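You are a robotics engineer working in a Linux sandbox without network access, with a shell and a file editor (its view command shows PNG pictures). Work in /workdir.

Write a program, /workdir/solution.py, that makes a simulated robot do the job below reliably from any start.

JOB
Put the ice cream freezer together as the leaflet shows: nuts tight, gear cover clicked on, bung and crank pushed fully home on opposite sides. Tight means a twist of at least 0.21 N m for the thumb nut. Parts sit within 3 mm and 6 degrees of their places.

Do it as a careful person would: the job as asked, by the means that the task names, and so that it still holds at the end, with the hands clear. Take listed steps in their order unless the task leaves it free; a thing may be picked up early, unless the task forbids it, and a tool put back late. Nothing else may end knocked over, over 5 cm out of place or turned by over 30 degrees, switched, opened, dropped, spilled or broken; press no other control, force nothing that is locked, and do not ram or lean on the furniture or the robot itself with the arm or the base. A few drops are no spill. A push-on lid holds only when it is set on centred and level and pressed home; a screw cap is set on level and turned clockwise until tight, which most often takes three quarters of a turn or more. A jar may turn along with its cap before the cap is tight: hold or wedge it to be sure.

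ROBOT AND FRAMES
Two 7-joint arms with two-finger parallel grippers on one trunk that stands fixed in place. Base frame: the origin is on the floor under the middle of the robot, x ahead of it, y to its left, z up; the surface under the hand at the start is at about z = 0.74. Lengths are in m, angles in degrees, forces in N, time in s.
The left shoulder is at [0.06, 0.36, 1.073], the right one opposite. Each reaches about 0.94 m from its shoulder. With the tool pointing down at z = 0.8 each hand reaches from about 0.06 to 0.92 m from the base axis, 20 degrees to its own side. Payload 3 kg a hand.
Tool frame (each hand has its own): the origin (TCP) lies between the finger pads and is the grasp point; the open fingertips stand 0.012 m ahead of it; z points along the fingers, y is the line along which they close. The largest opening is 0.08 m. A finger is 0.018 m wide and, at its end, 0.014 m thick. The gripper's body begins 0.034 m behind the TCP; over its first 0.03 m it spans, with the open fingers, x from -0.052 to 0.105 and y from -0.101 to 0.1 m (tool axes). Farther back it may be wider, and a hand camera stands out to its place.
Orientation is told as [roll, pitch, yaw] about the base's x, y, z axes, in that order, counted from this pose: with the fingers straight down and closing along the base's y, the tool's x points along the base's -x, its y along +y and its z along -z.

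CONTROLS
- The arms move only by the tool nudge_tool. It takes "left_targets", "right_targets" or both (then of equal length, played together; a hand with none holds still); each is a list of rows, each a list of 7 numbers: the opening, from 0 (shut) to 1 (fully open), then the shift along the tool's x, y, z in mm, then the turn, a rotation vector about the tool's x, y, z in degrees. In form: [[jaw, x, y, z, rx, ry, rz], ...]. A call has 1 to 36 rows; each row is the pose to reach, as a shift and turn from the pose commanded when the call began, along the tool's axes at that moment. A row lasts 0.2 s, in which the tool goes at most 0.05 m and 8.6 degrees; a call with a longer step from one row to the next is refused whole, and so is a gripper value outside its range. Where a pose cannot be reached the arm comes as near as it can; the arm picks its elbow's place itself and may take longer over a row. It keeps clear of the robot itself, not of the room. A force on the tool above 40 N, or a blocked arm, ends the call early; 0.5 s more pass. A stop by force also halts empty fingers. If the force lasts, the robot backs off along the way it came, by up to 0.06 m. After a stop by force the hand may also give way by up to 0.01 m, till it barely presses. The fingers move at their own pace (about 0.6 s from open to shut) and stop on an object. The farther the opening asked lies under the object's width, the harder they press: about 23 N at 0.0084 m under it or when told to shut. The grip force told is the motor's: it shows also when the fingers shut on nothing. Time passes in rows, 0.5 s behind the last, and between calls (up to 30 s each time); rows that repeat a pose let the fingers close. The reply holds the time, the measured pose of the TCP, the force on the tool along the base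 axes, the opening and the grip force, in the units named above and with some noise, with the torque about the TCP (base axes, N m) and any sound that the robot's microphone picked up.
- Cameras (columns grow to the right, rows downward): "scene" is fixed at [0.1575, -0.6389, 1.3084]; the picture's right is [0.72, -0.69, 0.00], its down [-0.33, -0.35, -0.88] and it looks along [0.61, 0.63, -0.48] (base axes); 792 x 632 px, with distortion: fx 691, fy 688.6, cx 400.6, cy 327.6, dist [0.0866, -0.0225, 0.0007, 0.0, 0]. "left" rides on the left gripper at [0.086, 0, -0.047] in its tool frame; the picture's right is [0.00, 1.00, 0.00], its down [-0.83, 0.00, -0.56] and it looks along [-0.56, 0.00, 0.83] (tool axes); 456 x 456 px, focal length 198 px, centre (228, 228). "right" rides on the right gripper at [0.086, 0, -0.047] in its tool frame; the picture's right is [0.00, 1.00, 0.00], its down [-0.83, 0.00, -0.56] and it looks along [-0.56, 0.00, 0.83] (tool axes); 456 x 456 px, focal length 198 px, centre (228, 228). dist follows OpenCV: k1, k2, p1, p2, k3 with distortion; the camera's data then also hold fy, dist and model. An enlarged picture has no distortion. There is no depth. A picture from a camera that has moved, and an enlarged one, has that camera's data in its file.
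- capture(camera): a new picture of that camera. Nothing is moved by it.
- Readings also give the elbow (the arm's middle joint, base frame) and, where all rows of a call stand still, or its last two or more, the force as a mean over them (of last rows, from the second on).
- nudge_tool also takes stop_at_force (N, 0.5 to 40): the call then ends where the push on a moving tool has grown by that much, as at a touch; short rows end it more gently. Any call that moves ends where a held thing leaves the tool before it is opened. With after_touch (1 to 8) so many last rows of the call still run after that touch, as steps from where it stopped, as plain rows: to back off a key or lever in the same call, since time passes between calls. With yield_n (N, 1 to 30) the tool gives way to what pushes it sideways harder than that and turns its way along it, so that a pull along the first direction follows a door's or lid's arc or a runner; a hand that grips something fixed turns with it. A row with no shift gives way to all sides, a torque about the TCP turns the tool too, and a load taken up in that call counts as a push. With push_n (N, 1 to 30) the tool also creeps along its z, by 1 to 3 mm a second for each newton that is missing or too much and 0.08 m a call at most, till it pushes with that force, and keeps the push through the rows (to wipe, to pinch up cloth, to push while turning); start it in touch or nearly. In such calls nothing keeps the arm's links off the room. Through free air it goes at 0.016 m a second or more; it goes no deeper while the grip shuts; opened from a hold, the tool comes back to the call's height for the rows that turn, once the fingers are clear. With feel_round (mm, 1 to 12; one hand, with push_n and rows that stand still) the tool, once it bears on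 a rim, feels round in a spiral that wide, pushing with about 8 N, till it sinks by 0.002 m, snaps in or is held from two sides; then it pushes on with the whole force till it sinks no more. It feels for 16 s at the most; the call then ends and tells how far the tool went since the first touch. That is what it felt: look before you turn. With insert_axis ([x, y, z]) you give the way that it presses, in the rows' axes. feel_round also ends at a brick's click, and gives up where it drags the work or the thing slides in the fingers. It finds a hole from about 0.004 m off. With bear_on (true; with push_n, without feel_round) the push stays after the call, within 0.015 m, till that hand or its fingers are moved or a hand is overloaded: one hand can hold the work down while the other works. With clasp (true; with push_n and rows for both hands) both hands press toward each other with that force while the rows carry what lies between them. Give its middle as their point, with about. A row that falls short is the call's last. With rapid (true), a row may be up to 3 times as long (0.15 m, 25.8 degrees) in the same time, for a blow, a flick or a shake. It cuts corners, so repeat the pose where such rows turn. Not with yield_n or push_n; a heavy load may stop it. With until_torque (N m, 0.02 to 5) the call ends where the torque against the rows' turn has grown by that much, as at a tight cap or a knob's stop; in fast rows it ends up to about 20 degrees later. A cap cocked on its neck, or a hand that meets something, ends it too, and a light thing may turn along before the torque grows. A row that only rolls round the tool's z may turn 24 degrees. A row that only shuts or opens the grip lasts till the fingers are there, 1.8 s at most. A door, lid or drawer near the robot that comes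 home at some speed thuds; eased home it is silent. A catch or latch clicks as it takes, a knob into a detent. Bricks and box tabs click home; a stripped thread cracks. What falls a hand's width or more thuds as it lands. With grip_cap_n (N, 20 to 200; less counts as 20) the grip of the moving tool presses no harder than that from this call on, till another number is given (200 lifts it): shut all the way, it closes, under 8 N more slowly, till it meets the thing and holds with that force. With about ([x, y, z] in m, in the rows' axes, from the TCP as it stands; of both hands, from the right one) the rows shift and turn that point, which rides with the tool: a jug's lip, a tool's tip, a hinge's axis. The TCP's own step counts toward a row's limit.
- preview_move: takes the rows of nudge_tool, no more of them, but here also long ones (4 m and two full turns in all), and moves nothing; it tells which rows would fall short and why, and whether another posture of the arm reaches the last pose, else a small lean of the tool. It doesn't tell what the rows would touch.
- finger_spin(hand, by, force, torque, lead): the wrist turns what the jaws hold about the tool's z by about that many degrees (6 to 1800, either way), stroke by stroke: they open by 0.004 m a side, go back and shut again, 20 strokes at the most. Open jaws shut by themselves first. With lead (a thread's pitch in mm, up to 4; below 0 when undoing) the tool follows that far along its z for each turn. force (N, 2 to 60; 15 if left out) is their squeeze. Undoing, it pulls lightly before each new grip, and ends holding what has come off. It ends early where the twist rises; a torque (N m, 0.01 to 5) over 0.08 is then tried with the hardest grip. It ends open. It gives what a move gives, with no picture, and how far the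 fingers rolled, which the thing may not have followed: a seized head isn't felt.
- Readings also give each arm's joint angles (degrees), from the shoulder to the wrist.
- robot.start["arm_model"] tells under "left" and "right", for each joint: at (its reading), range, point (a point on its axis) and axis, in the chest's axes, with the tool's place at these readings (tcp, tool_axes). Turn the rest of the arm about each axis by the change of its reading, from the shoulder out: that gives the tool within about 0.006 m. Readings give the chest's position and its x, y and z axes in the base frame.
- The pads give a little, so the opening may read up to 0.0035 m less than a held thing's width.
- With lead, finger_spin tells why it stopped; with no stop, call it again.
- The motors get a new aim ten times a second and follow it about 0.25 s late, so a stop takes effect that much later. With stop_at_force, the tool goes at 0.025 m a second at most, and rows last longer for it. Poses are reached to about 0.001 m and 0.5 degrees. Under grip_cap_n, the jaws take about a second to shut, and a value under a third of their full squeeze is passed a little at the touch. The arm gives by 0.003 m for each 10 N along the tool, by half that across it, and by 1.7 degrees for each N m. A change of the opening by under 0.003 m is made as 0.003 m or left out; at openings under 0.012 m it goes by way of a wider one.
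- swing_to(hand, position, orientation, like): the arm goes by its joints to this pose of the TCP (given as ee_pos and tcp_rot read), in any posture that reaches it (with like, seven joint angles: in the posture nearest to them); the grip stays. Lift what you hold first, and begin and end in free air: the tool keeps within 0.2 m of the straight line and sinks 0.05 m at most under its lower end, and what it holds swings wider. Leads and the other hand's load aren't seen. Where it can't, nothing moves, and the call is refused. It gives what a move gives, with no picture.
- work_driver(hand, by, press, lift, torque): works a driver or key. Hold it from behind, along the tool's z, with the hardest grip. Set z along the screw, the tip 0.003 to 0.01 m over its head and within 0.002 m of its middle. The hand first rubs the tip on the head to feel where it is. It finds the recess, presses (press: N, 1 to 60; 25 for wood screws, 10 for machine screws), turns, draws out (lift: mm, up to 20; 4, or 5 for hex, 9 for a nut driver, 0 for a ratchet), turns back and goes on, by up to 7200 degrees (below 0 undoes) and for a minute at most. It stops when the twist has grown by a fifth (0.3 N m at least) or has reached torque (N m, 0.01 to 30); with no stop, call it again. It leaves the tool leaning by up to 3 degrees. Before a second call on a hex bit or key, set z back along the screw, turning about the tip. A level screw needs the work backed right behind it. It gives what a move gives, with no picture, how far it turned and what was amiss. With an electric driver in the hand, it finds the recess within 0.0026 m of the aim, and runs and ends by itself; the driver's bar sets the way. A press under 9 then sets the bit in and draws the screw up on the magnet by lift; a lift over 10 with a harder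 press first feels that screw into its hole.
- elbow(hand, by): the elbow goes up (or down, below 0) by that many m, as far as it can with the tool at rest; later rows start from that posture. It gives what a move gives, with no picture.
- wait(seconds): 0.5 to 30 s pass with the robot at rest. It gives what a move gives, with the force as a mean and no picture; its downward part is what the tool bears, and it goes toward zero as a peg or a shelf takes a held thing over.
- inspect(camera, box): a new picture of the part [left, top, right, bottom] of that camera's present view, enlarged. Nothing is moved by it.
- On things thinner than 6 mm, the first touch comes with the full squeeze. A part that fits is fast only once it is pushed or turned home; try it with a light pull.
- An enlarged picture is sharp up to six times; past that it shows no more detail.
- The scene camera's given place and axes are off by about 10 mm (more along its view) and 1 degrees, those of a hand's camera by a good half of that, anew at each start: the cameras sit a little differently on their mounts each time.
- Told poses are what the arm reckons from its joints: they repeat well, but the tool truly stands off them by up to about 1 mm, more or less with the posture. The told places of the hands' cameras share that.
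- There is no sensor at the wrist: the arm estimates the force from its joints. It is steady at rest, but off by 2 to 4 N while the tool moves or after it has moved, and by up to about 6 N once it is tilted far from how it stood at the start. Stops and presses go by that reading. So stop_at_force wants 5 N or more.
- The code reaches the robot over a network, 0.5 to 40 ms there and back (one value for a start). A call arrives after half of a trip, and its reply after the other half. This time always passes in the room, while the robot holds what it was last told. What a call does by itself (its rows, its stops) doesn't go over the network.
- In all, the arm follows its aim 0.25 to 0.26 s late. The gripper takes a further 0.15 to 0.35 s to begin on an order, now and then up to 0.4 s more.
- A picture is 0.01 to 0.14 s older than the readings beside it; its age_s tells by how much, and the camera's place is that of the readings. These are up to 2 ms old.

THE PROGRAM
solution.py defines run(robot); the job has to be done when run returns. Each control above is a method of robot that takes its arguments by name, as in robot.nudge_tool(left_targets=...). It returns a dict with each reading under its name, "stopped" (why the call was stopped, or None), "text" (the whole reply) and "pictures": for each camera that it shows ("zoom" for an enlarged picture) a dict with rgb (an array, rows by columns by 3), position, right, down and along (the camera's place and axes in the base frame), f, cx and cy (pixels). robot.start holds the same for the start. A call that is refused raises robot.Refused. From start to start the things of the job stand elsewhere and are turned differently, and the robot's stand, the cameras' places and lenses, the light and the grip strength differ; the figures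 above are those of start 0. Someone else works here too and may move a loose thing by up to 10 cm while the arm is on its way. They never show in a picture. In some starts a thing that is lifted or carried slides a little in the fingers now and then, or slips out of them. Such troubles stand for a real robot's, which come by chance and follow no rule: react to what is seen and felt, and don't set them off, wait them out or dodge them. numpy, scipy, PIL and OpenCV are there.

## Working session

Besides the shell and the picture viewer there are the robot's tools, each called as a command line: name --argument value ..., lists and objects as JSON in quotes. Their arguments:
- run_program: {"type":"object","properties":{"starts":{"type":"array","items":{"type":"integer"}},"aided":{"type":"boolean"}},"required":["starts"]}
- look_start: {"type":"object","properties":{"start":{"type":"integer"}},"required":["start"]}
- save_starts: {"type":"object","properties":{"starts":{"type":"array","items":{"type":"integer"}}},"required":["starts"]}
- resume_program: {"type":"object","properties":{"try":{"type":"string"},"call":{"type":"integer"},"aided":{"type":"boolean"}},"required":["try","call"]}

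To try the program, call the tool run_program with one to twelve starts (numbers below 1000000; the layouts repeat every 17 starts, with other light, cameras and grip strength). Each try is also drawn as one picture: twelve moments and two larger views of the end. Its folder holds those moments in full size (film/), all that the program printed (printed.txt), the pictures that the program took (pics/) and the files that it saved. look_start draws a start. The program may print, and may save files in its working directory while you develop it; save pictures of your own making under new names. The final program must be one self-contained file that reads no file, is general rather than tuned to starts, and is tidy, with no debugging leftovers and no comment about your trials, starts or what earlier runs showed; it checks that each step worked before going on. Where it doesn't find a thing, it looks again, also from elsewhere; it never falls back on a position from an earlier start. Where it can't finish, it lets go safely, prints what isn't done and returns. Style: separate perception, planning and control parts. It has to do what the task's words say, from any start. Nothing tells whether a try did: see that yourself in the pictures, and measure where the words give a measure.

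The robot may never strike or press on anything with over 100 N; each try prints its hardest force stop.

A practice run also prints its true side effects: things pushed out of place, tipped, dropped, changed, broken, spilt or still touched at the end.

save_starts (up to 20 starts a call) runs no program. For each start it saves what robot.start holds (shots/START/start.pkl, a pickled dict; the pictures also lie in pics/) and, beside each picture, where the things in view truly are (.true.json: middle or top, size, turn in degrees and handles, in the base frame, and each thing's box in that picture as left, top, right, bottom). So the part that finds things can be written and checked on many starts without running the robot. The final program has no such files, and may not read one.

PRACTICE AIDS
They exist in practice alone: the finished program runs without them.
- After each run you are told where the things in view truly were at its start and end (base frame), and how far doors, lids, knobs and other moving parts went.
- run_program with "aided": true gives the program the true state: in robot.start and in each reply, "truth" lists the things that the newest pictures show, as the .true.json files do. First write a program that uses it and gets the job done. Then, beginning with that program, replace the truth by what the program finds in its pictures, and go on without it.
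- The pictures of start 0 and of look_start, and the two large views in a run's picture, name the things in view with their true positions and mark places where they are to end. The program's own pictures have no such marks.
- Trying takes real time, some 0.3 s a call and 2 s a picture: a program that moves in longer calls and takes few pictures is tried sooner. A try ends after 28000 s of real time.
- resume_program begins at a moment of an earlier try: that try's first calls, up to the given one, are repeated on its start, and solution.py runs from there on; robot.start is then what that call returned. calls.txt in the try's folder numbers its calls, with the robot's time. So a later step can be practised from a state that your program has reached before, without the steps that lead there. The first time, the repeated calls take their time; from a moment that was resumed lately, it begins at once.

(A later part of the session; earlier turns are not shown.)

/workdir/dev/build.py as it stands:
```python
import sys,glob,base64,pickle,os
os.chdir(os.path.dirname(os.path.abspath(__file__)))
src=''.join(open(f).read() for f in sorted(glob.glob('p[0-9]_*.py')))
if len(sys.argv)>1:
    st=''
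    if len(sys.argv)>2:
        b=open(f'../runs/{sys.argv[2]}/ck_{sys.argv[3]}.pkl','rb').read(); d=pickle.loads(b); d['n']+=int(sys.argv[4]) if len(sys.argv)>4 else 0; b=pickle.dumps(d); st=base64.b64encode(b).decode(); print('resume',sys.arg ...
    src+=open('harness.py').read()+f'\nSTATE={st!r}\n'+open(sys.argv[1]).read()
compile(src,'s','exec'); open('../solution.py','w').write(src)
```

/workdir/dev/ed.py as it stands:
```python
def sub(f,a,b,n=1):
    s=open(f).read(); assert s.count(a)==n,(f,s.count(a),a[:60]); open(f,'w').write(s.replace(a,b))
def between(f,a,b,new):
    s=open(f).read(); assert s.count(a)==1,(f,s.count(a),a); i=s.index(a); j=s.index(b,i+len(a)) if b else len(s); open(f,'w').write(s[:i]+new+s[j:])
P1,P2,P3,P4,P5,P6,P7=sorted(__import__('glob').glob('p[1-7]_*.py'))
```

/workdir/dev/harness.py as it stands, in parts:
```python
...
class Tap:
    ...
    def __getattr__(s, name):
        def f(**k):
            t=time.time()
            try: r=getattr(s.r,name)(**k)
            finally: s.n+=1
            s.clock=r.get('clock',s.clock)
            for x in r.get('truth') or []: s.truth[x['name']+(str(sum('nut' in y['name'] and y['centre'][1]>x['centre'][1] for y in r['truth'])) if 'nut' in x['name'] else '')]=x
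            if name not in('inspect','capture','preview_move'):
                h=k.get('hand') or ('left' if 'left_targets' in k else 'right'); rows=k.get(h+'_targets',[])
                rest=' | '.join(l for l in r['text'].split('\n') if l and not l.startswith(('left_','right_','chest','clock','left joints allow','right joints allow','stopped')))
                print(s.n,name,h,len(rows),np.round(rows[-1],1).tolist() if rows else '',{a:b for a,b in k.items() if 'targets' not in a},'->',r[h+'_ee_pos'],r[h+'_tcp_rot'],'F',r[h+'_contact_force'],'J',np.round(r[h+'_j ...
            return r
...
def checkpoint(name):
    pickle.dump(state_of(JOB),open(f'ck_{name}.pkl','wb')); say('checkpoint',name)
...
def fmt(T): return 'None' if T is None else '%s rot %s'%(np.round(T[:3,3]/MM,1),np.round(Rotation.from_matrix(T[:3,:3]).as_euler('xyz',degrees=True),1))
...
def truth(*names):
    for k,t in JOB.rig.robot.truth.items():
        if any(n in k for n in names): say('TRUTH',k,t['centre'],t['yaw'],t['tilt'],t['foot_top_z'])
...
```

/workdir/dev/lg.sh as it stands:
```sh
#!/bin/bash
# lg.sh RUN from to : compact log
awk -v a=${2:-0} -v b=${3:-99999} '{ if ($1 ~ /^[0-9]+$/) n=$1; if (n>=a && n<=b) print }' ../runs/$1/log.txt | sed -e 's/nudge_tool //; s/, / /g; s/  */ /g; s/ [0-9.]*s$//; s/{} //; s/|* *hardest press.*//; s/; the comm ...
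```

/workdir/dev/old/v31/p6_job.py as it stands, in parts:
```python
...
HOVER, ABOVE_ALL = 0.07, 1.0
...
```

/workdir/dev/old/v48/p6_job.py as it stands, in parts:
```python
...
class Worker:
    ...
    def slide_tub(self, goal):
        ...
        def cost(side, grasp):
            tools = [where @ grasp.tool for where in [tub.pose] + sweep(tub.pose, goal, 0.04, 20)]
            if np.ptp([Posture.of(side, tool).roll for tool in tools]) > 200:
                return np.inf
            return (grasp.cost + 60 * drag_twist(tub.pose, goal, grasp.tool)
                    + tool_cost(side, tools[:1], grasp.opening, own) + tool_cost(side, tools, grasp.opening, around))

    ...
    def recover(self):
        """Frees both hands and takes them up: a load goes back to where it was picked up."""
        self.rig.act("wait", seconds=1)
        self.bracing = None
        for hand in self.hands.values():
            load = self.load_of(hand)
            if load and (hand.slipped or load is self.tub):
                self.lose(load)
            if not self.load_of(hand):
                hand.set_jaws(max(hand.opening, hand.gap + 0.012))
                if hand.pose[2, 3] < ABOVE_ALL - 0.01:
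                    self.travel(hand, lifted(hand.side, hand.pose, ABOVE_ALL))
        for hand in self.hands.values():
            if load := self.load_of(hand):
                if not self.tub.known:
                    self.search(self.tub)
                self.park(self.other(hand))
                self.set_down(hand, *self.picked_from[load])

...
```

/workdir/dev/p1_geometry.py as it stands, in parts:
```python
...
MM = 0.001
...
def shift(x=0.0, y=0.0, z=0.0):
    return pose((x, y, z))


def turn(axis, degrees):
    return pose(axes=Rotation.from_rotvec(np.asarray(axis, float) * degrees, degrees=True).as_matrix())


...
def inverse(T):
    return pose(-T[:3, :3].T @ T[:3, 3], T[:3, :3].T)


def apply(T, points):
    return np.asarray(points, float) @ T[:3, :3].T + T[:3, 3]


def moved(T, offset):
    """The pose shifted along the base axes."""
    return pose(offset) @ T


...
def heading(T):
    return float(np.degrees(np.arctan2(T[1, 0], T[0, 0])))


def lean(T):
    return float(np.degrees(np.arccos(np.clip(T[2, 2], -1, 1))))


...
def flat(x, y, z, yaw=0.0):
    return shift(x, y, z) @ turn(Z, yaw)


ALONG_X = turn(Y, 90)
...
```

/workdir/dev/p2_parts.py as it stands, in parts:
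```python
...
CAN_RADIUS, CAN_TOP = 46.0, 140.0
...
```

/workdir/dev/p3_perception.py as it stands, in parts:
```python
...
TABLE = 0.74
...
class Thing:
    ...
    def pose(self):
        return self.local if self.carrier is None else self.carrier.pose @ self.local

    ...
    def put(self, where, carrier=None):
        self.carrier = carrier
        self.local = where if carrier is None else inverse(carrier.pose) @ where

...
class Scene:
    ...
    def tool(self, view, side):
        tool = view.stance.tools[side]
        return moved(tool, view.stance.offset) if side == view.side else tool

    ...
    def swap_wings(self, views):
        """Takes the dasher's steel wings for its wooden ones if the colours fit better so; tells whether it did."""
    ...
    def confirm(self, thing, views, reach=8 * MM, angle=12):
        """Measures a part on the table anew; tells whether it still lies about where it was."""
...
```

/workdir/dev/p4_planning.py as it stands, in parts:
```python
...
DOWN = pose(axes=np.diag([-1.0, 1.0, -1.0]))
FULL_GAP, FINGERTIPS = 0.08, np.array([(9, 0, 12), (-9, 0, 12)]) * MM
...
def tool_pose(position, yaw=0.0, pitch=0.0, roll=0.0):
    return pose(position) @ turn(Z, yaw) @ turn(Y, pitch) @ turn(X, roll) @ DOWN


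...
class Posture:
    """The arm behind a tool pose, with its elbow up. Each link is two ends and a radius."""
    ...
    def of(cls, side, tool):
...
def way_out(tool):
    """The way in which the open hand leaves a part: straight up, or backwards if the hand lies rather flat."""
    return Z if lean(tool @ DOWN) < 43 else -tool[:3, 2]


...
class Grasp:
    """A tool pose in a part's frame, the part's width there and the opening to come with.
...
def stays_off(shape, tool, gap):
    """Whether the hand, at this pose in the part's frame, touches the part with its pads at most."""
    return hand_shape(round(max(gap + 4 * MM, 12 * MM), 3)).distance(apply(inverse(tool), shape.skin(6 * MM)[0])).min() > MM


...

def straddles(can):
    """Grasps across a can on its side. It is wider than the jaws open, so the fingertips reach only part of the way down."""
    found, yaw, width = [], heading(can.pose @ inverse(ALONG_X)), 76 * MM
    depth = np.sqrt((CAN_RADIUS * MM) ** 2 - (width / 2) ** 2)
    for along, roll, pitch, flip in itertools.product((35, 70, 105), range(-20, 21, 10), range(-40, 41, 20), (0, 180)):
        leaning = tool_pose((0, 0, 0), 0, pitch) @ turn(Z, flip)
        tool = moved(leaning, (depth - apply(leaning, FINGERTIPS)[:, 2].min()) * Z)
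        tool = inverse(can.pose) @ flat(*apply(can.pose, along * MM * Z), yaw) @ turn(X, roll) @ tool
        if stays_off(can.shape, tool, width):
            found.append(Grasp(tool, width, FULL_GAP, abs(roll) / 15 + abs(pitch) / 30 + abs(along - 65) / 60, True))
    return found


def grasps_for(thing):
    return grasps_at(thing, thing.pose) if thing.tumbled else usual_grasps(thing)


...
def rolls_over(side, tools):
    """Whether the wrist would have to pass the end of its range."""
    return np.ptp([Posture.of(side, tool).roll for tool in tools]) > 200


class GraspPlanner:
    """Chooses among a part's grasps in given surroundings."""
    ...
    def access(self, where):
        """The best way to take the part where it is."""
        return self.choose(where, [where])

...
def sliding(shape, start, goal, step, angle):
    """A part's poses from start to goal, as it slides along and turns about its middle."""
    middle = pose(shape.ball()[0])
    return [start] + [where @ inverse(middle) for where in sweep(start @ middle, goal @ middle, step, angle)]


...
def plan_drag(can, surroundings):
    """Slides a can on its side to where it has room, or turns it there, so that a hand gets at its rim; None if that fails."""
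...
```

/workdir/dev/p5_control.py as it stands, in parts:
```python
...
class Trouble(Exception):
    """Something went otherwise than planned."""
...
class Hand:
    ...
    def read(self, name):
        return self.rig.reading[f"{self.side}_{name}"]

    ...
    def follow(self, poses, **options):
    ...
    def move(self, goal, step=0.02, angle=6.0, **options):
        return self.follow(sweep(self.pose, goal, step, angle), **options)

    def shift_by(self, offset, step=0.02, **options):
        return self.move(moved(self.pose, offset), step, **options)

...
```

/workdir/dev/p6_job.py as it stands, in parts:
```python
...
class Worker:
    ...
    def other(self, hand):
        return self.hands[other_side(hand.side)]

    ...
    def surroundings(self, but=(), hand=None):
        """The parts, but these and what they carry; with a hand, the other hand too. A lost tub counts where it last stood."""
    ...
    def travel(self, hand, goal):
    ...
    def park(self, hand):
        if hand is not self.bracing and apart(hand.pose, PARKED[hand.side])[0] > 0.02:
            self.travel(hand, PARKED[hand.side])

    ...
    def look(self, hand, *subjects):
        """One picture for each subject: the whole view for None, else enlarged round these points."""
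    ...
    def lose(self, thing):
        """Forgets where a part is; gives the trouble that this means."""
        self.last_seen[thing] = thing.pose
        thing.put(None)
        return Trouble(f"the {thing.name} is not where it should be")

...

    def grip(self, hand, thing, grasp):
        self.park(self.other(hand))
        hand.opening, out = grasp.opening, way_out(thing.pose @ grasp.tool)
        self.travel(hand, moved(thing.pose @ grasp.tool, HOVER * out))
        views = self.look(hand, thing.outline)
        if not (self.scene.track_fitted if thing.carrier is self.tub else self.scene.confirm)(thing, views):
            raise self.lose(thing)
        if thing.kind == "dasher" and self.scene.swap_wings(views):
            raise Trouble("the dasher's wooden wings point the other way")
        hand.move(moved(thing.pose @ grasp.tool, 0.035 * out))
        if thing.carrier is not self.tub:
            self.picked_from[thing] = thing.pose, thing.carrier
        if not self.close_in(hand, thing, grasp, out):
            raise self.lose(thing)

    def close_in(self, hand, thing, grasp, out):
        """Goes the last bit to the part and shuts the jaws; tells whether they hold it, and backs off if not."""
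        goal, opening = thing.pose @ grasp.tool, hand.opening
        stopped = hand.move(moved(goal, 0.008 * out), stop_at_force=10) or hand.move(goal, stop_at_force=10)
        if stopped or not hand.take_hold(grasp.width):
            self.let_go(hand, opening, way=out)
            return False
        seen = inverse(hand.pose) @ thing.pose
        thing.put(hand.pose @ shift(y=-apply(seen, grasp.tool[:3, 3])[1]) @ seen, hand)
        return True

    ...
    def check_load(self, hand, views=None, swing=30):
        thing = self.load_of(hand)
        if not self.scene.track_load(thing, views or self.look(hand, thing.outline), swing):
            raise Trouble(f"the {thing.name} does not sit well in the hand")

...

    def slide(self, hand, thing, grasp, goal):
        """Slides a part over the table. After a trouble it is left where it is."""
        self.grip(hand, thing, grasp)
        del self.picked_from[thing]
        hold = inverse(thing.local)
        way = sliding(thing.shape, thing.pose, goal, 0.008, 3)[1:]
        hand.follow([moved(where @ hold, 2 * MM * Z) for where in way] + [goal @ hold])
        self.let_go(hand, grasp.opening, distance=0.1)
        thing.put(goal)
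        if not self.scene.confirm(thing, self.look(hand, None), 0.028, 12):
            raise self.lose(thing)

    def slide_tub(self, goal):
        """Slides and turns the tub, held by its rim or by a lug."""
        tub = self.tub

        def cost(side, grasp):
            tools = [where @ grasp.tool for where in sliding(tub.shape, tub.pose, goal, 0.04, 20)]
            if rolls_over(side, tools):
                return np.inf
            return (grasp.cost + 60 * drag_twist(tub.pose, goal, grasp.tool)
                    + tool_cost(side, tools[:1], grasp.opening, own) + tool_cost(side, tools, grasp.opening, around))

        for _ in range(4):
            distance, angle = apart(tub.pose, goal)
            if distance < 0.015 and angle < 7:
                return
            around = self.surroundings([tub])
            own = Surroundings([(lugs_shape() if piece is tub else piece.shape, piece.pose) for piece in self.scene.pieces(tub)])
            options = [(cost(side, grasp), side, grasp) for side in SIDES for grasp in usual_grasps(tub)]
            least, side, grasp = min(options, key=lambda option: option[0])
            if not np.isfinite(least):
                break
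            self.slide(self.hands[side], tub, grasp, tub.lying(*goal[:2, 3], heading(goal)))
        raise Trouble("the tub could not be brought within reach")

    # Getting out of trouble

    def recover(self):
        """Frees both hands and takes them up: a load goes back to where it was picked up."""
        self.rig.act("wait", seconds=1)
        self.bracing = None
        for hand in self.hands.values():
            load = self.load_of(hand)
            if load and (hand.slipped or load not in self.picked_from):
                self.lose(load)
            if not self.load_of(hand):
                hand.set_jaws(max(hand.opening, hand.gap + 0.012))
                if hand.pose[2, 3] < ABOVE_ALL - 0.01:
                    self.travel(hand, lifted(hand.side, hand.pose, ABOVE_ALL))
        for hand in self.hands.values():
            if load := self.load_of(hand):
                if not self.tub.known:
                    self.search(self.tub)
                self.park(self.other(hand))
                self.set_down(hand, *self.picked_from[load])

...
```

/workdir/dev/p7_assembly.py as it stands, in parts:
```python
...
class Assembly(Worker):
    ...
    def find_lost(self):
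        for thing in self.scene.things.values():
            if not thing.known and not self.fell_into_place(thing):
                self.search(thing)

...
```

```bash
cd /workdir/dev; ./lg.sh 049_start97 173 200 330 | cut -c1-330 | head -30
```

```text
174 elbow left 0 {'hand': 'left' 'by': 0.2} -> [0.6596 0.12 1.1203] [0.2 10.1 44.7] F [0.6 1.0 -0.7] J [-3 21 27] gap 0.0796 0 t 352.0 left hand out of reach approached as far as the arm can: row 1
175 left 6 [0.8 -119.6 -69.4 72.5 -2.4 -9.9 29.6] -> [0.7827 0.1444 1.0279] [-0.3 -0.1 15.2] F [0.8 0.0 -1.0] J [2 44 24] gap 0.0596 0 t 353.9
177 elbow left 0 {'hand': 'left' 'by': 0.2} -> [0.7828 0.1443 1.0279] [-0.3 0.0 15.1] F [1.8 1.2 -0.5] J [12 42 7] gap 0.0596 0 t 355.1 left hand out of reach approached as far as the arm can: row 1
178 left 3 [0.8 -19.7 32.4 23.5 0.7 -4.9 18.8] -> [0.7929 0.1814 1.004] [-0.1 -4.9 -3.9] F [1.1 0.2 -0.5] J [8 39 9] gap 0.0596 0 t 356.5
179 left 8 [0.8 -18.8 110.3 72.4 12.0 -13.8 54.9] {'stop_at_force': 15} -> [0.8251 0.289 0.9337] [0.3 -20.1 -59.9] F [1.2 0.8 -0.6] J [-17 46 26] gap 0.0596 0 t 362.3
# agree can [0.93 0. ] [852.5 216.9 786.4] rot [174.9 89.9 127.6] v3
## [180] identify can [892. 174.] [852.5 216.9 786.4] rot [174.9 89.9 127.6] tumbled
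## [180] found [852.5 216.9 786.4] rot [174.9 89.9 127.6]
## [180] checkpoint lying_180
## [180] drag [732.5 336.9 786.4] rot [174.9 89.9 127.6]
## [180] grip can left [876.3 191.2 827.3] rot [180. 40. 132.7]
181 elbow left 0 {'hand': 'left' 'by': 0.2} -> [0.8251 0.2891 0.9333] [0.1 -20.1 -59.7] F [0.8 0.5 -0.1] J [-11 44 18] gap 0.0596 0 t 393.3 left hand out of reach approached as far as the arm can: row 1
182 left 5 [1.0 -91.2 -5.3 71.8 -6.2 -19.8 -10.8] {'stop_at_force': 15} -> [0.8757 0.1916 0.8972] [0.1 -40.0 -47.6] F [0.1 2.0 -0.2] J [-8 56 25] gap 0.0796 0 t 398.6
# agree can [0.95 0. ] [852.8 216.8 786.4] rot [174.9 89.9 127.6] v5
184 left 2 [1.0 21.7 0.2 27.4 -0.1 0.0 -0.2] -> [0.877 0.1913 0.8623] [0.1 -40.0 -47.1] F [-1.5 1.8 1.3] J [-7 60 25] gap 0.0796 0 t 399.6
185 left 2 [1.0 17.5 -0.6 20.6 0.2 -0.0 0.2] {'stop_at_force': 10} -> [0.8762 0.1904 0.8351] [-0.5 -40.2 -47.2] F [0.6 1.4 0.2] J [-8 63 26] gap 0.0796 0 t 401.1
186 left 1 [1.0 5.3 0.7 5.8 -0.4 0.2 0.1] {'stop_at_force': 10} -> [0.8763 0.1911 0.8277] [0.1 -40.0 -47.6] F [1.1 -0.1 0.3] J [-7 64 26] gap 0.0796 0 t 402.0
187 left 2 [0.0 0.0 0.0 0.0 0.0 0.0 0.0] -> [0.881 0.1929 0.8469] [1.4 -40.8 -48.0] F [4.6 -0.7 25.6] J [-7 62 26] gap 0.0 21 t 404.5
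188 left 2 [1.0 0.0 0.0 0.0 0.0 0.0 0.0] -> [0.8818 0.1931 0.8462] [1.4 -40.8 -48.0] F [-0.3 1.4 -1.2] J [-7 62 26] gap 0.0796 0 t 406.7
189 left 2 [1.0 -9.8 0.3 -11.4 0.0 0.0 0.0] -> [0.8766 0.1909 0.8417] [0.3 -40.0 -47.3] F [-0.4 1.4 0.5] J [-7 62 26] gap 0.0796 0 t 407.6
## [189] TROUBLE the left arm fell short ['close_in' 'let_go' 'shift_by' 'move' 'follow']
## [189] Traceback (most recent call last):
 File "solution.py" line 2800 in run
 try: experiment(JOB); print('ALL DONE')
 ~~~~~~~~~~^^^^^
 File "solution.py" line 2817 in experiment
 j.slide(j.hands[drag.side],can,drag.grasp,drag.goal); say('now',fmt(can.pose))
 ~~~~~~~^^^^^^^^^^^^^^^^^^^^^^^^^^^^^^^^^^^^^^^^^^^^^
 File "solution.py" line 2113 in slide
 self.grip(hand thing grasp)
```

```bash
cd /workdir/dev; export OMP_NUM_THREADS=1; cat > z.py <<'E'
def tr(j,tag):
    j.rig.robot.capture(camera='left'); t=j.rig.robot.truth['cream can']; print(tag,'TRUTH',t['centre'],t['yaw'],t['tilt'])
    return t
def cage(j,hand,can,grasp,goal,force):
    hand.opening=FULL_GAP; j.travel(hand,moved(can.pose@grasp.tool,.05*Z)); hand.move(moved(can.pose@grasp.tool,.008*Z))
    z0=(can.pose@grasp.tool)[2,3]
    st=hand.move(moved(can.pose@grasp.tool,-.012*Z),step=.0015,stop_at_force=force); print('stop',st,'below',round((z0-hand.pose[2,3])/MM,1),hand.read('contact_force'),hand.gap)
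    hold=inverse(can.pose)@moved(hand.pose,-force*.0003*Z*0)
    way=sliding(can.shape,can.pose,goal,.006,3)[1:]
    for k in range(0,len(way),10):
        hand.follow([w@hold for w in way[k:k+10]]); print('  ',hand.read('contact_force'),round((z0-hand.pose[2,3])/MM,1),hand.gap)
    hand.shift_by(.015*Z,step=.004); hand.shift_by(.06*Z)
    print('wanted',apply(goal,[0,0,.07]).round(3),round(heading(goal@inverse(ALONG_X))-90)); t=tr(j,'after')
    can.put(flat(*t['centre'][:2],TABLE+.046,t['yaw']+90)@ALONG_X@shift(z=-.07)); print(j.scene.confirm(can,j.look(hand,None),.02,12),apply(can.pose,[0,0,.07]).round(3),round(heading(can.pose@inverse(ALONG_X))-90))
def experiment(j):
    can=j.scene['can']; can.put(pose((.8528,.2168,.7862))@turn(Z,-47.3)@ALONG_X); hand=j.hands['left']
    for force in (10,10,16):
        around=j.surroundings([can])
        if choice:=GraspPlanner(grasps_for(can),around).access(can.pose): break
        drag=plan_drag(can,around); print('drag',fmt(can.pose@drag.grasp.tool@DOWN))
        cage(j,j.hands[drag.side],can,drag.grasp,drag.goal,force)
    else: return
    hand=j.hands[choice.side]; j.grip(hand,can,choice.grasp); print('local',fmt(can.local),hand.gap)
    for _ in range(3):
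        hand.shift_by(0.05*Z,step=0.008); tr(j,'lift'); j.check_load(hand,j.look(hand,None),90); print('hang',fmt(can.local),'lean',lean(can.pose),hand.gap); j.rig.robot.capture(camera='scene')
E
python3 build.py z.py 047_start97 can_167
```

```text
resume 047_start97 call 167
```

resume_program --try "047_start97" --call 167 --aided true

```text
start 97: the program ran to its end; ended at 460 s after 31 calls; force stops 0; side effects: ic can is still touched; picture: runs/050_start97/film.png
truly, at the start (base frame, m): wooden freezer tub middle [0.788, 0.062, 0.839], turned -85.0 degrees; cream can middle [0.792, 0.278, 0.81], turned -82.0 degrees; dasher middle [0.877, 0.457, 0.841], turned -81.0 degrees; can lid middle [0.656, 0.347, 0.754], turned -91.0 degrees; gear frame middle [0.775, -0.149, 0.755], turned -90.0 degrees; drive gear middle [0.766, 0.49, 0.751], turned -78.0 degrees; freezer crank middle [0.672, -0.167, 0.752], turned -103.0 degrees; wooden bung middle [0.643, 0.228, 0.75], turned -100.0 degrees; gear cover middle [0.823, -0.313, 0.761], turned -12.0 degrees; thumb nut middle [0.62, 0.128, 0.747], turned -3.0 degrees; thumb nut middle [0.59, 0.077, 0.747], turned 32.0 degrees
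truly, at the end (base frame, m): wooden freezer tub middle [0.668, 0.051, 0.84], turned -134.0 degrees; cream can middle [0.786, 0.255, 0.786], turned -14.0 degrees; dasher middle [0.877, 0.457, 0.841], turned -81.0 degrees; can lid middle [0.656, 0.347, 0.754], turned -91.0 degrees; gear frame middle [0.775, -0.149, 0.755], turned -90.0 degrees; drive gear middle [0.766, 0.49, 0.751], turned -78.0 degrees; freezer crank middle [0.672, -0.167, 0.752], turned -103.0 degrees; wooden bung middle [0.746, 0.132, 0.845], turned -134.0 degrees; gear cover middle [0.823, -0.313, 0.761], turned -12.0 degrees; thumb nut middle [0.73, 0.399, 0.747], turned -72.0 degrees; thumb nut middle [0.691, -0.299, 0.747], turned 33.0 degrees; dasher block middle [0.877, 0.457, 0.751], turned -81.0 degrees
drag [876.5 191.1 827.1] rot [  0.  -40.  -47.3]
stop True below 4.1 [-0.2, 1.7, 2.1] 0.0801
   [2.2, 0.4, 0.0] 4.0 0.0799
   [1.3, 1.1, 2.8] 4.1 0.0801
   [1.3, 1.3, -0.5] 4.2 0.0796
wanted [0.78  0.285 0.786] -137
after TRUTH [0.83, 0.232, 0.786] -137.0 90
solution.py:2758: UserWarning: Gimbal lock detected. Setting third angle to zero since it is not possible to uniquely determine all angles.
  if after: after(r,*a,**k)
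True [0.83  0.232 0.786] -138
drag [806.3 258.2 823.9] rot [  0.    0.  -47.6]
stop True below 3.6 [1.2, 0.4, 1.6] 0.0799
   [2.1, 0.3, 2.7] 3.8 0.0801
   [1.4, -0.4, 0.7] 3.8 0.0799
wanted [0.77  0.262 0.786] -138
after TRUTH [0.785, 0.246, 0.786] -138.0 90
True [0.785 0.247 0.786] -138
drag [790.3 251.2 823.3] rot [-10.    0.  -47.6]
stop True below 3.9 [0.7, -0.7, 1.3] 0.0801
   [1.5, 0.4, 6.9] 0.8 0.0801
   [-2.1, 0.5, 14.4] 0.4 0.0801
   [0.5, 1.9, 16.5] 0.3 0.0801
   [0.1, 2.0, 23.1] 0.3 0.0801
   [0.6, 0.9, 27.9] 0.4 0.0801
198 ['can'] the left arm fell short
STOP 198 Trouble('the left arm fell short') ['cage:2821', 'shift_by:1831', 'move:1828', 'follow:1823']
```

```bash
cd /workdir/dev; export OMP_NUM_THREADS=1; python3 - <<'E'
from ed import *
old=open('old/v48/p6_job.py').read()
body=old[old.index('    def slide_tub(self, goal):'):old.index('    # Getting out of trouble')]
body=body.replace('''            if np.ptp([Posture.of(side, tool).roll for tool in tools]) > 200:''','''            if rolls_over(side, tools):''')
between(P6,'    def slide(self, hand, thing, grasp, goal):','    # Getting out of trouble',body+'''    def drag(self, can, choice):
        """Drags a can that lies on its side, with the open fingertips pressing lightly on it."""
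        hand = self.hands[choice.side]
        self.approach(hand, can, choice.grasp)
        hand.move(moved(can.pose @ choice.grasp.tool, 6 * MM * Z), stop_at_force=10)
        if not hand.shift_by(-0.016 * Z, step=1.5 * MM, stop_at_force=8):
            raise self.lose(can)
        hold = inverse(can.pose) @ moved(hand.pose, -3 * MM * Z)
        hand.follow([where @ hold for where in sliding(can.shape, can.pose, choice.goal, 0.008, 5)])
        hand.shift_by(0.015 * Z, step=0.004)
        hand.shift_by(0.085 * Z)
        can.put(choice.goal)
        if not self.scene.confirm(can, self.look(hand, None), 0.04, 24):
            raise self.lose(can)

''')
sub(P6,"if load and (hand.slipped or load not in self.picked_from):","if load and (hand.slipped or load is self.tub):")
between(P6,'    def grip(self, hand, thing, grasp):','    def close_in(','''    def approach(self, hand, thing, grasp):
        """Measures the part from close by and brings the open jaws almost to it."""
        self.park(self.other(hand))
        hand.opening, out = grasp.opening, way_out(thing.pose @ grasp.tool)
        self.travel(hand, moved(thing.pose @ grasp.tool, HOVER * out))
        views = self.look(hand, thing.outline)
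        if not (self.scene.track_fitted if thing.carrier is self.tub else self.scene.confirm)(thing, views):
            raise self.lose(thing)
        if thing.kind == "dasher" and self.scene.swap_wings(views):
            raise Trouble("the dasher's wooden wings point the other way")
        hand.move(moved(thing.pose @ grasp.tool, 0.035 * out))
        return out

    def grip(self, hand, thing, grasp):
        out = self.approach(hand, thing, grasp)
        if thing.carrier is not self.tub:
            self.picked_from[thing] = thing.pose, thing.carrier
        if not self.close_in(hand, thing, grasp, out):
            raise self.lose(thing)

''')
between(P4,'def straddles(can):','def grasps_for(thing):','''def straddles(can):
    """Ways to set the open fingertips on a can that lies on its side, since it is wider than the jaws open."""
    found, yaw = [], heading(can.pose @ inverse(ALONG_X))
    height = np.sqrt((CAN_RADIUS * MM) ** 2 - (FULL_GAP / 2) ** 2)
    for along, roll, pitch, flip in itertools.product((35, 70, 105), (-12, 0, 12), range(-40, 41, 20), (0, 180)):
        leaning = tool_pose((0, 0, 0), 0, pitch) @ turn(Z, flip)
        tool = moved(leaning, (height - apply(leaning, FINGERTIPS)[:, 2].min()) * Z)
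        tool = inverse(can.pose) @ flat(*apply(can.pose, along * MM * Z), yaw) @ turn(X, roll) @ tool
        if stays_off(can.shape, tool, FULL_GAP):
            found.append(Grasp(tool, FULL_GAP, FULL_GAP, abs(roll) / 12 + abs(pitch) / 30 + abs(along - 65) / 60, True))
    return found


''')
E
cat > z.py <<'E'
def tr(j,tag):
    j.rig.robot.capture(camera='left'); t=j.rig.robot.truth['cream can']; print(tag,'TRUTH',t['centre'],t['yaw'],t['tilt'])
    return t
def experiment(j):
    import warnings; warnings.simplefilter('ignore')
    can=j.scene['can']; j.find_lost()
    for _ in range(5):
        around=j.surroundings([can])
        if choice:=GraspPlanner(grasps_for(can),around).access(can.pose): break
        drag=plan_drag(can,around); print('drag',fmt(can.pose@drag.grasp.tool@DOWN),'wanted',apply(drag.goal,[0,0,.07]).round(3),round(heading(drag.goal@inverse(ALONG_X))-90))
        j.drag(can,drag); tr(j,'after'); print('  seen',apply(can.pose,[0,0,.07]).round(3),round(heading(can.pose@inverse(ALONG_X))-90))
    else: return
    checkpoint('lift')
    hand=j.hands[choice.side]; j.grip(hand,can,choice.grasp); print('local',fmt(can.local),hand.gap,fmt(hand.pose@DOWN))
    for _ in range(3):
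        hand.shift_by(0.05*Z,step=0.008); tr(j,'lift'); j.check_load(hand,j.look(hand,None),90); print('hang',fmt(can.local),'lean',lean(can.pose),hand.gap); j.rig.robot.capture(camera='scene')
E
python3 build.py z.py 047_start97 can_167
```

```text
resume 047_start97 call 167
```

resume_program --try "047_start97" --call 167 --aided true

```text
start 97: the program ran to its end; ended at 440 s after 38 calls; force stops 0; side effects: none; picture: runs/051_start97/film.png
truly, at the start (base frame, m): wooden freezer tub middle [0.788, 0.062, 0.839], turned -85.0 degrees; cream can middle [0.792, 0.278, 0.81], turned -82.0 degrees; dasher middle [0.877, 0.457, 0.841], turned -81.0 degrees; can lid middle [0.656, 0.347, 0.754], turned -91.0 degrees; gear frame middle [0.775, -0.149, 0.755], turned -90.0 degrees; drive gear middle [0.766, 0.49, 0.751], turned -78.0 degrees; freezer crank middle [0.672, -0.167, 0.752], turned -103.0 degrees; wooden bung middle [0.643, 0.228, 0.75], turned -100.0 degrees; gear cover middle [0.823, -0.313, 0.761], turned -12.0 degrees; thumb nut middle [0.62, 0.128, 0.747], turned -3.0 degrees; thumb nut middle [0.59, 0.077, 0.747], turned 32.0 degrees
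truly, at the end (base frame, m): wooden freezer tub middle [0.668, 0.051, 0.84], turned -134.0 degrees; cream can middle [0.78, 0.285, 0.786], turned 8.0 degrees; dasher middle [0.877, 0.457, 0.841], turned -81.0 degrees; can lid middle [0.656, 0.347, 0.754], turned -91.0 degrees; gear frame middle [0.775, -0.149, 0.755], turned -90.0 degrees; drive gear middle [0.766, 0.49, 0.751], turned -78.0 degrees; freezer crank middle [0.672, -0.167, 0.752], turned -103.0 degrees; wooden bung middle [0.746, 0.132, 0.845], turned -134.0 degrees; gear cover middle [0.823, -0.313, 0.761], turned -12.0 degrees; thumb nut middle [0.691, -0.299, 0.747], turned 33.0 degrees; dasher block middle [0.877, 0.457, 0.751], turned -81.0 degrees
drag [876.2 191.2 823.9] rot [ -0.  -40.  -47.3] wanted [0.78  0.285 0.786] -137
after TRUTH [0.781, 0.285, 0.786] -138.0 90
  seen [0.78  0.285 0.786] -138
drag [780.4 285.4 820.9] rot [  0.    0.  -47.8] wanted [0.78  0.285 0.786] 12
after TRUTH [0.78, 0.285, 0.786] 8.0 90
  seen [0.78  0.285 0.786] 8
205 ['can'] the can is not where it should be
STOP 205 Trouble('the can is not where it should be') ['g:2772', 'grip:2051', 'approach:2044']
```

```bash
cd /workdir/dev; ls; wc -l p?_*.py; cat z.py; ./lg.sh 051_start97 198 206 330
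```

```text
M0.pkl
base0.py
build.py
d1.py
d2.py
d3.py
d4.py
e1.py
e2.py
e3.py
e4.py
ed.py
g1.py
g2.py
g3.py
g4.py
g5.py
harness.py
lg.sh
load.py
m1.pkl
m1.py
m2.py
m3.py
m4.py
m5.py
m6.py
m7.py
m8.py
meas.py
mock.py
mock2.py
mont.py
off.py
old
p1_geometry.py
p2_parts.py
p3_perception.py
p4_planning.py
p5_control.py
p6_job.py
p7_assembly.py
replay.py
shapes_par.py
sv.py
sv2.py
t1.py
t10.py
t11.py
t12.py
t13.py
t14.py
t15.py
t16.py
t17.py
t18.py
t19.py
t2.py
t20.py
t21.py
t22.py
t23.py
t24.py
t25.py
t26.py
t27.py
t28.py
t29.py
t3.py
t30.py
t31.py
t32.py
t33.py
t4.py
t5.py
t6.py
t7.py
t8.py
t9.py
tn.py
vm.py
vw.py
x.py
y.py
z.py
   240 p1_geometry.py
   220 p2_parts.py
   731 p3_perception.py
   544 p4_planning.py
   134 p5_control.py
   336 p6_job.py
   512 p7_assembly.py
  2717 total
def tr(j,tag):
    j.rig.robot.capture(camera='left'); t=j.rig.robot.truth['cream can']; print(tag,'TRUTH',t['centre'],t['yaw'],t['tilt'])
    return t
def experiment(j):
    import warnings; warnings.simplefilter('ignore')
    can=j.scene['can']; j.find_lost()
    for _ in range(5):
        around=j.surroundings([can])
        if choice:=GraspPlanner(grasps_for(can),around).access(can.pose): break
        drag=plan_drag(can,around); print('drag',fmt(can.pose@drag.grasp.tool@DOWN),'wanted',apply(drag.goal,[0,0,.07]).round(3),round(heading(drag.goal@inverse(ALONG_X))-90))
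        j.drag(can,drag); tr(j,'after'); print('  seen',apply(can.pose,[0,0,.07]).round(3),round(heading(can.pose@inverse(ALONG_X))-90))
    else: return
    checkpoint('lift')
    hand=j.hands[choice.side]; j.grip(hand,can,choice.grasp); print('local',fmt(can.local),hand.gap,fmt(hand.pose@DOWN))
    for _ in range(3):
        hand.shift_by(0.05*Z,step=0.008); tr(j,'lift'); j.check_load(hand,j.look(hand,None),90); print('hang',fmt(can.local),'lean',lean(can.pose),hand.gap); j.rig.robot.capture(camera='scene')
198 left 32 [1.0 2.9 0.5 3.0 0.8 0.3 -150.0] -> [0.7805 0.2866 0.8215] [-0.4 0.7 102.1] F [0.6 0.1 8.7] J [26 53 -27] gap 0.0801 1 t 429.8
199 left 4 [1.0 0.2 -0.1 -15.0 0.0 0.0 0.0] -> [0.7791 0.2865 0.8314] [-0.1 0.6 102.3] F [0.0 -0.9 -1.4] J [28 52 -29] gap 0.0796 0 t 431.1
200 left 5 [1.0 0.9 -0.1 -85.0 0.0 0.0 0.0] -> [0.7795 0.2863 0.9165] [-0.1 0.5 102.3] F [2.0 1.2 -0.5] J [29 45 -31] gap 0.0796 0 t 432.6
# agree can [0.88 0. ] [789.2 215.4 786.3] rot [-95.4 88.9 2.5] v8
## [202] checkpoint lift
## [202] grip can left [726.1 341.8 788.1] rot [-178.5 -45.1 -83.2]
203 elbow left 0 {'hand': 'left' 'by': 0.2} -> [0.7796 0.2867 0.9164] [-0.1 0.5 102.4] F [1.9 -0.7 -0.9] J [26 43 -26] gap 0.0796 0 t 434.0 left hand out of reach approached as far as the arm can: row 1
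204 left 7 [0.3 -115.4 37.6 77.8 -0.9 44.6 4.7] {'stop_at_force': 15} -> [0.7184 0.3903 0.838] [-0.9 45.2 97.2] F [0.6 0.5 -0.1] J [-7 42 -7] gap 0.0218 0 t 440.4
# agree can [0.4 0.34] NO [790.1 215.3 786.3] rot [-95.4 88.9 4.4] v9
## [205] TROUBLE the can is not where it should be ['_run_module_as_main' '_run_code' 'grip' 'approach' 'lose']
## [205] Traceback (most recent call last):
 File "solution.py" line 2815 in run
 try: experiment(JOB); print('ALL DONE')
 ~~~~~~~~~~^^^^^
 File "solution.py" line 2838 in experiment
 hand=j.hands[choice.side]; j.grip(hand,can,choice.grasp); print('local',fmt(can.local),hand.gap,fmt(hand.pose@DOWN))
 ~~~~~~^^^^^^^^^^^^^^^^^^^^^^^
 File "solution.py" line 2772 in g
 r=f(*a,**k)
 File "solution.py" line 2051 in grip
 out = self.approach(hand thing grasp)
 File "solution.py" line 2044 in approach
 raise self.lose(thing)
<run_path>.Trouble: the can is not where it should be

## [205] real s 108
```

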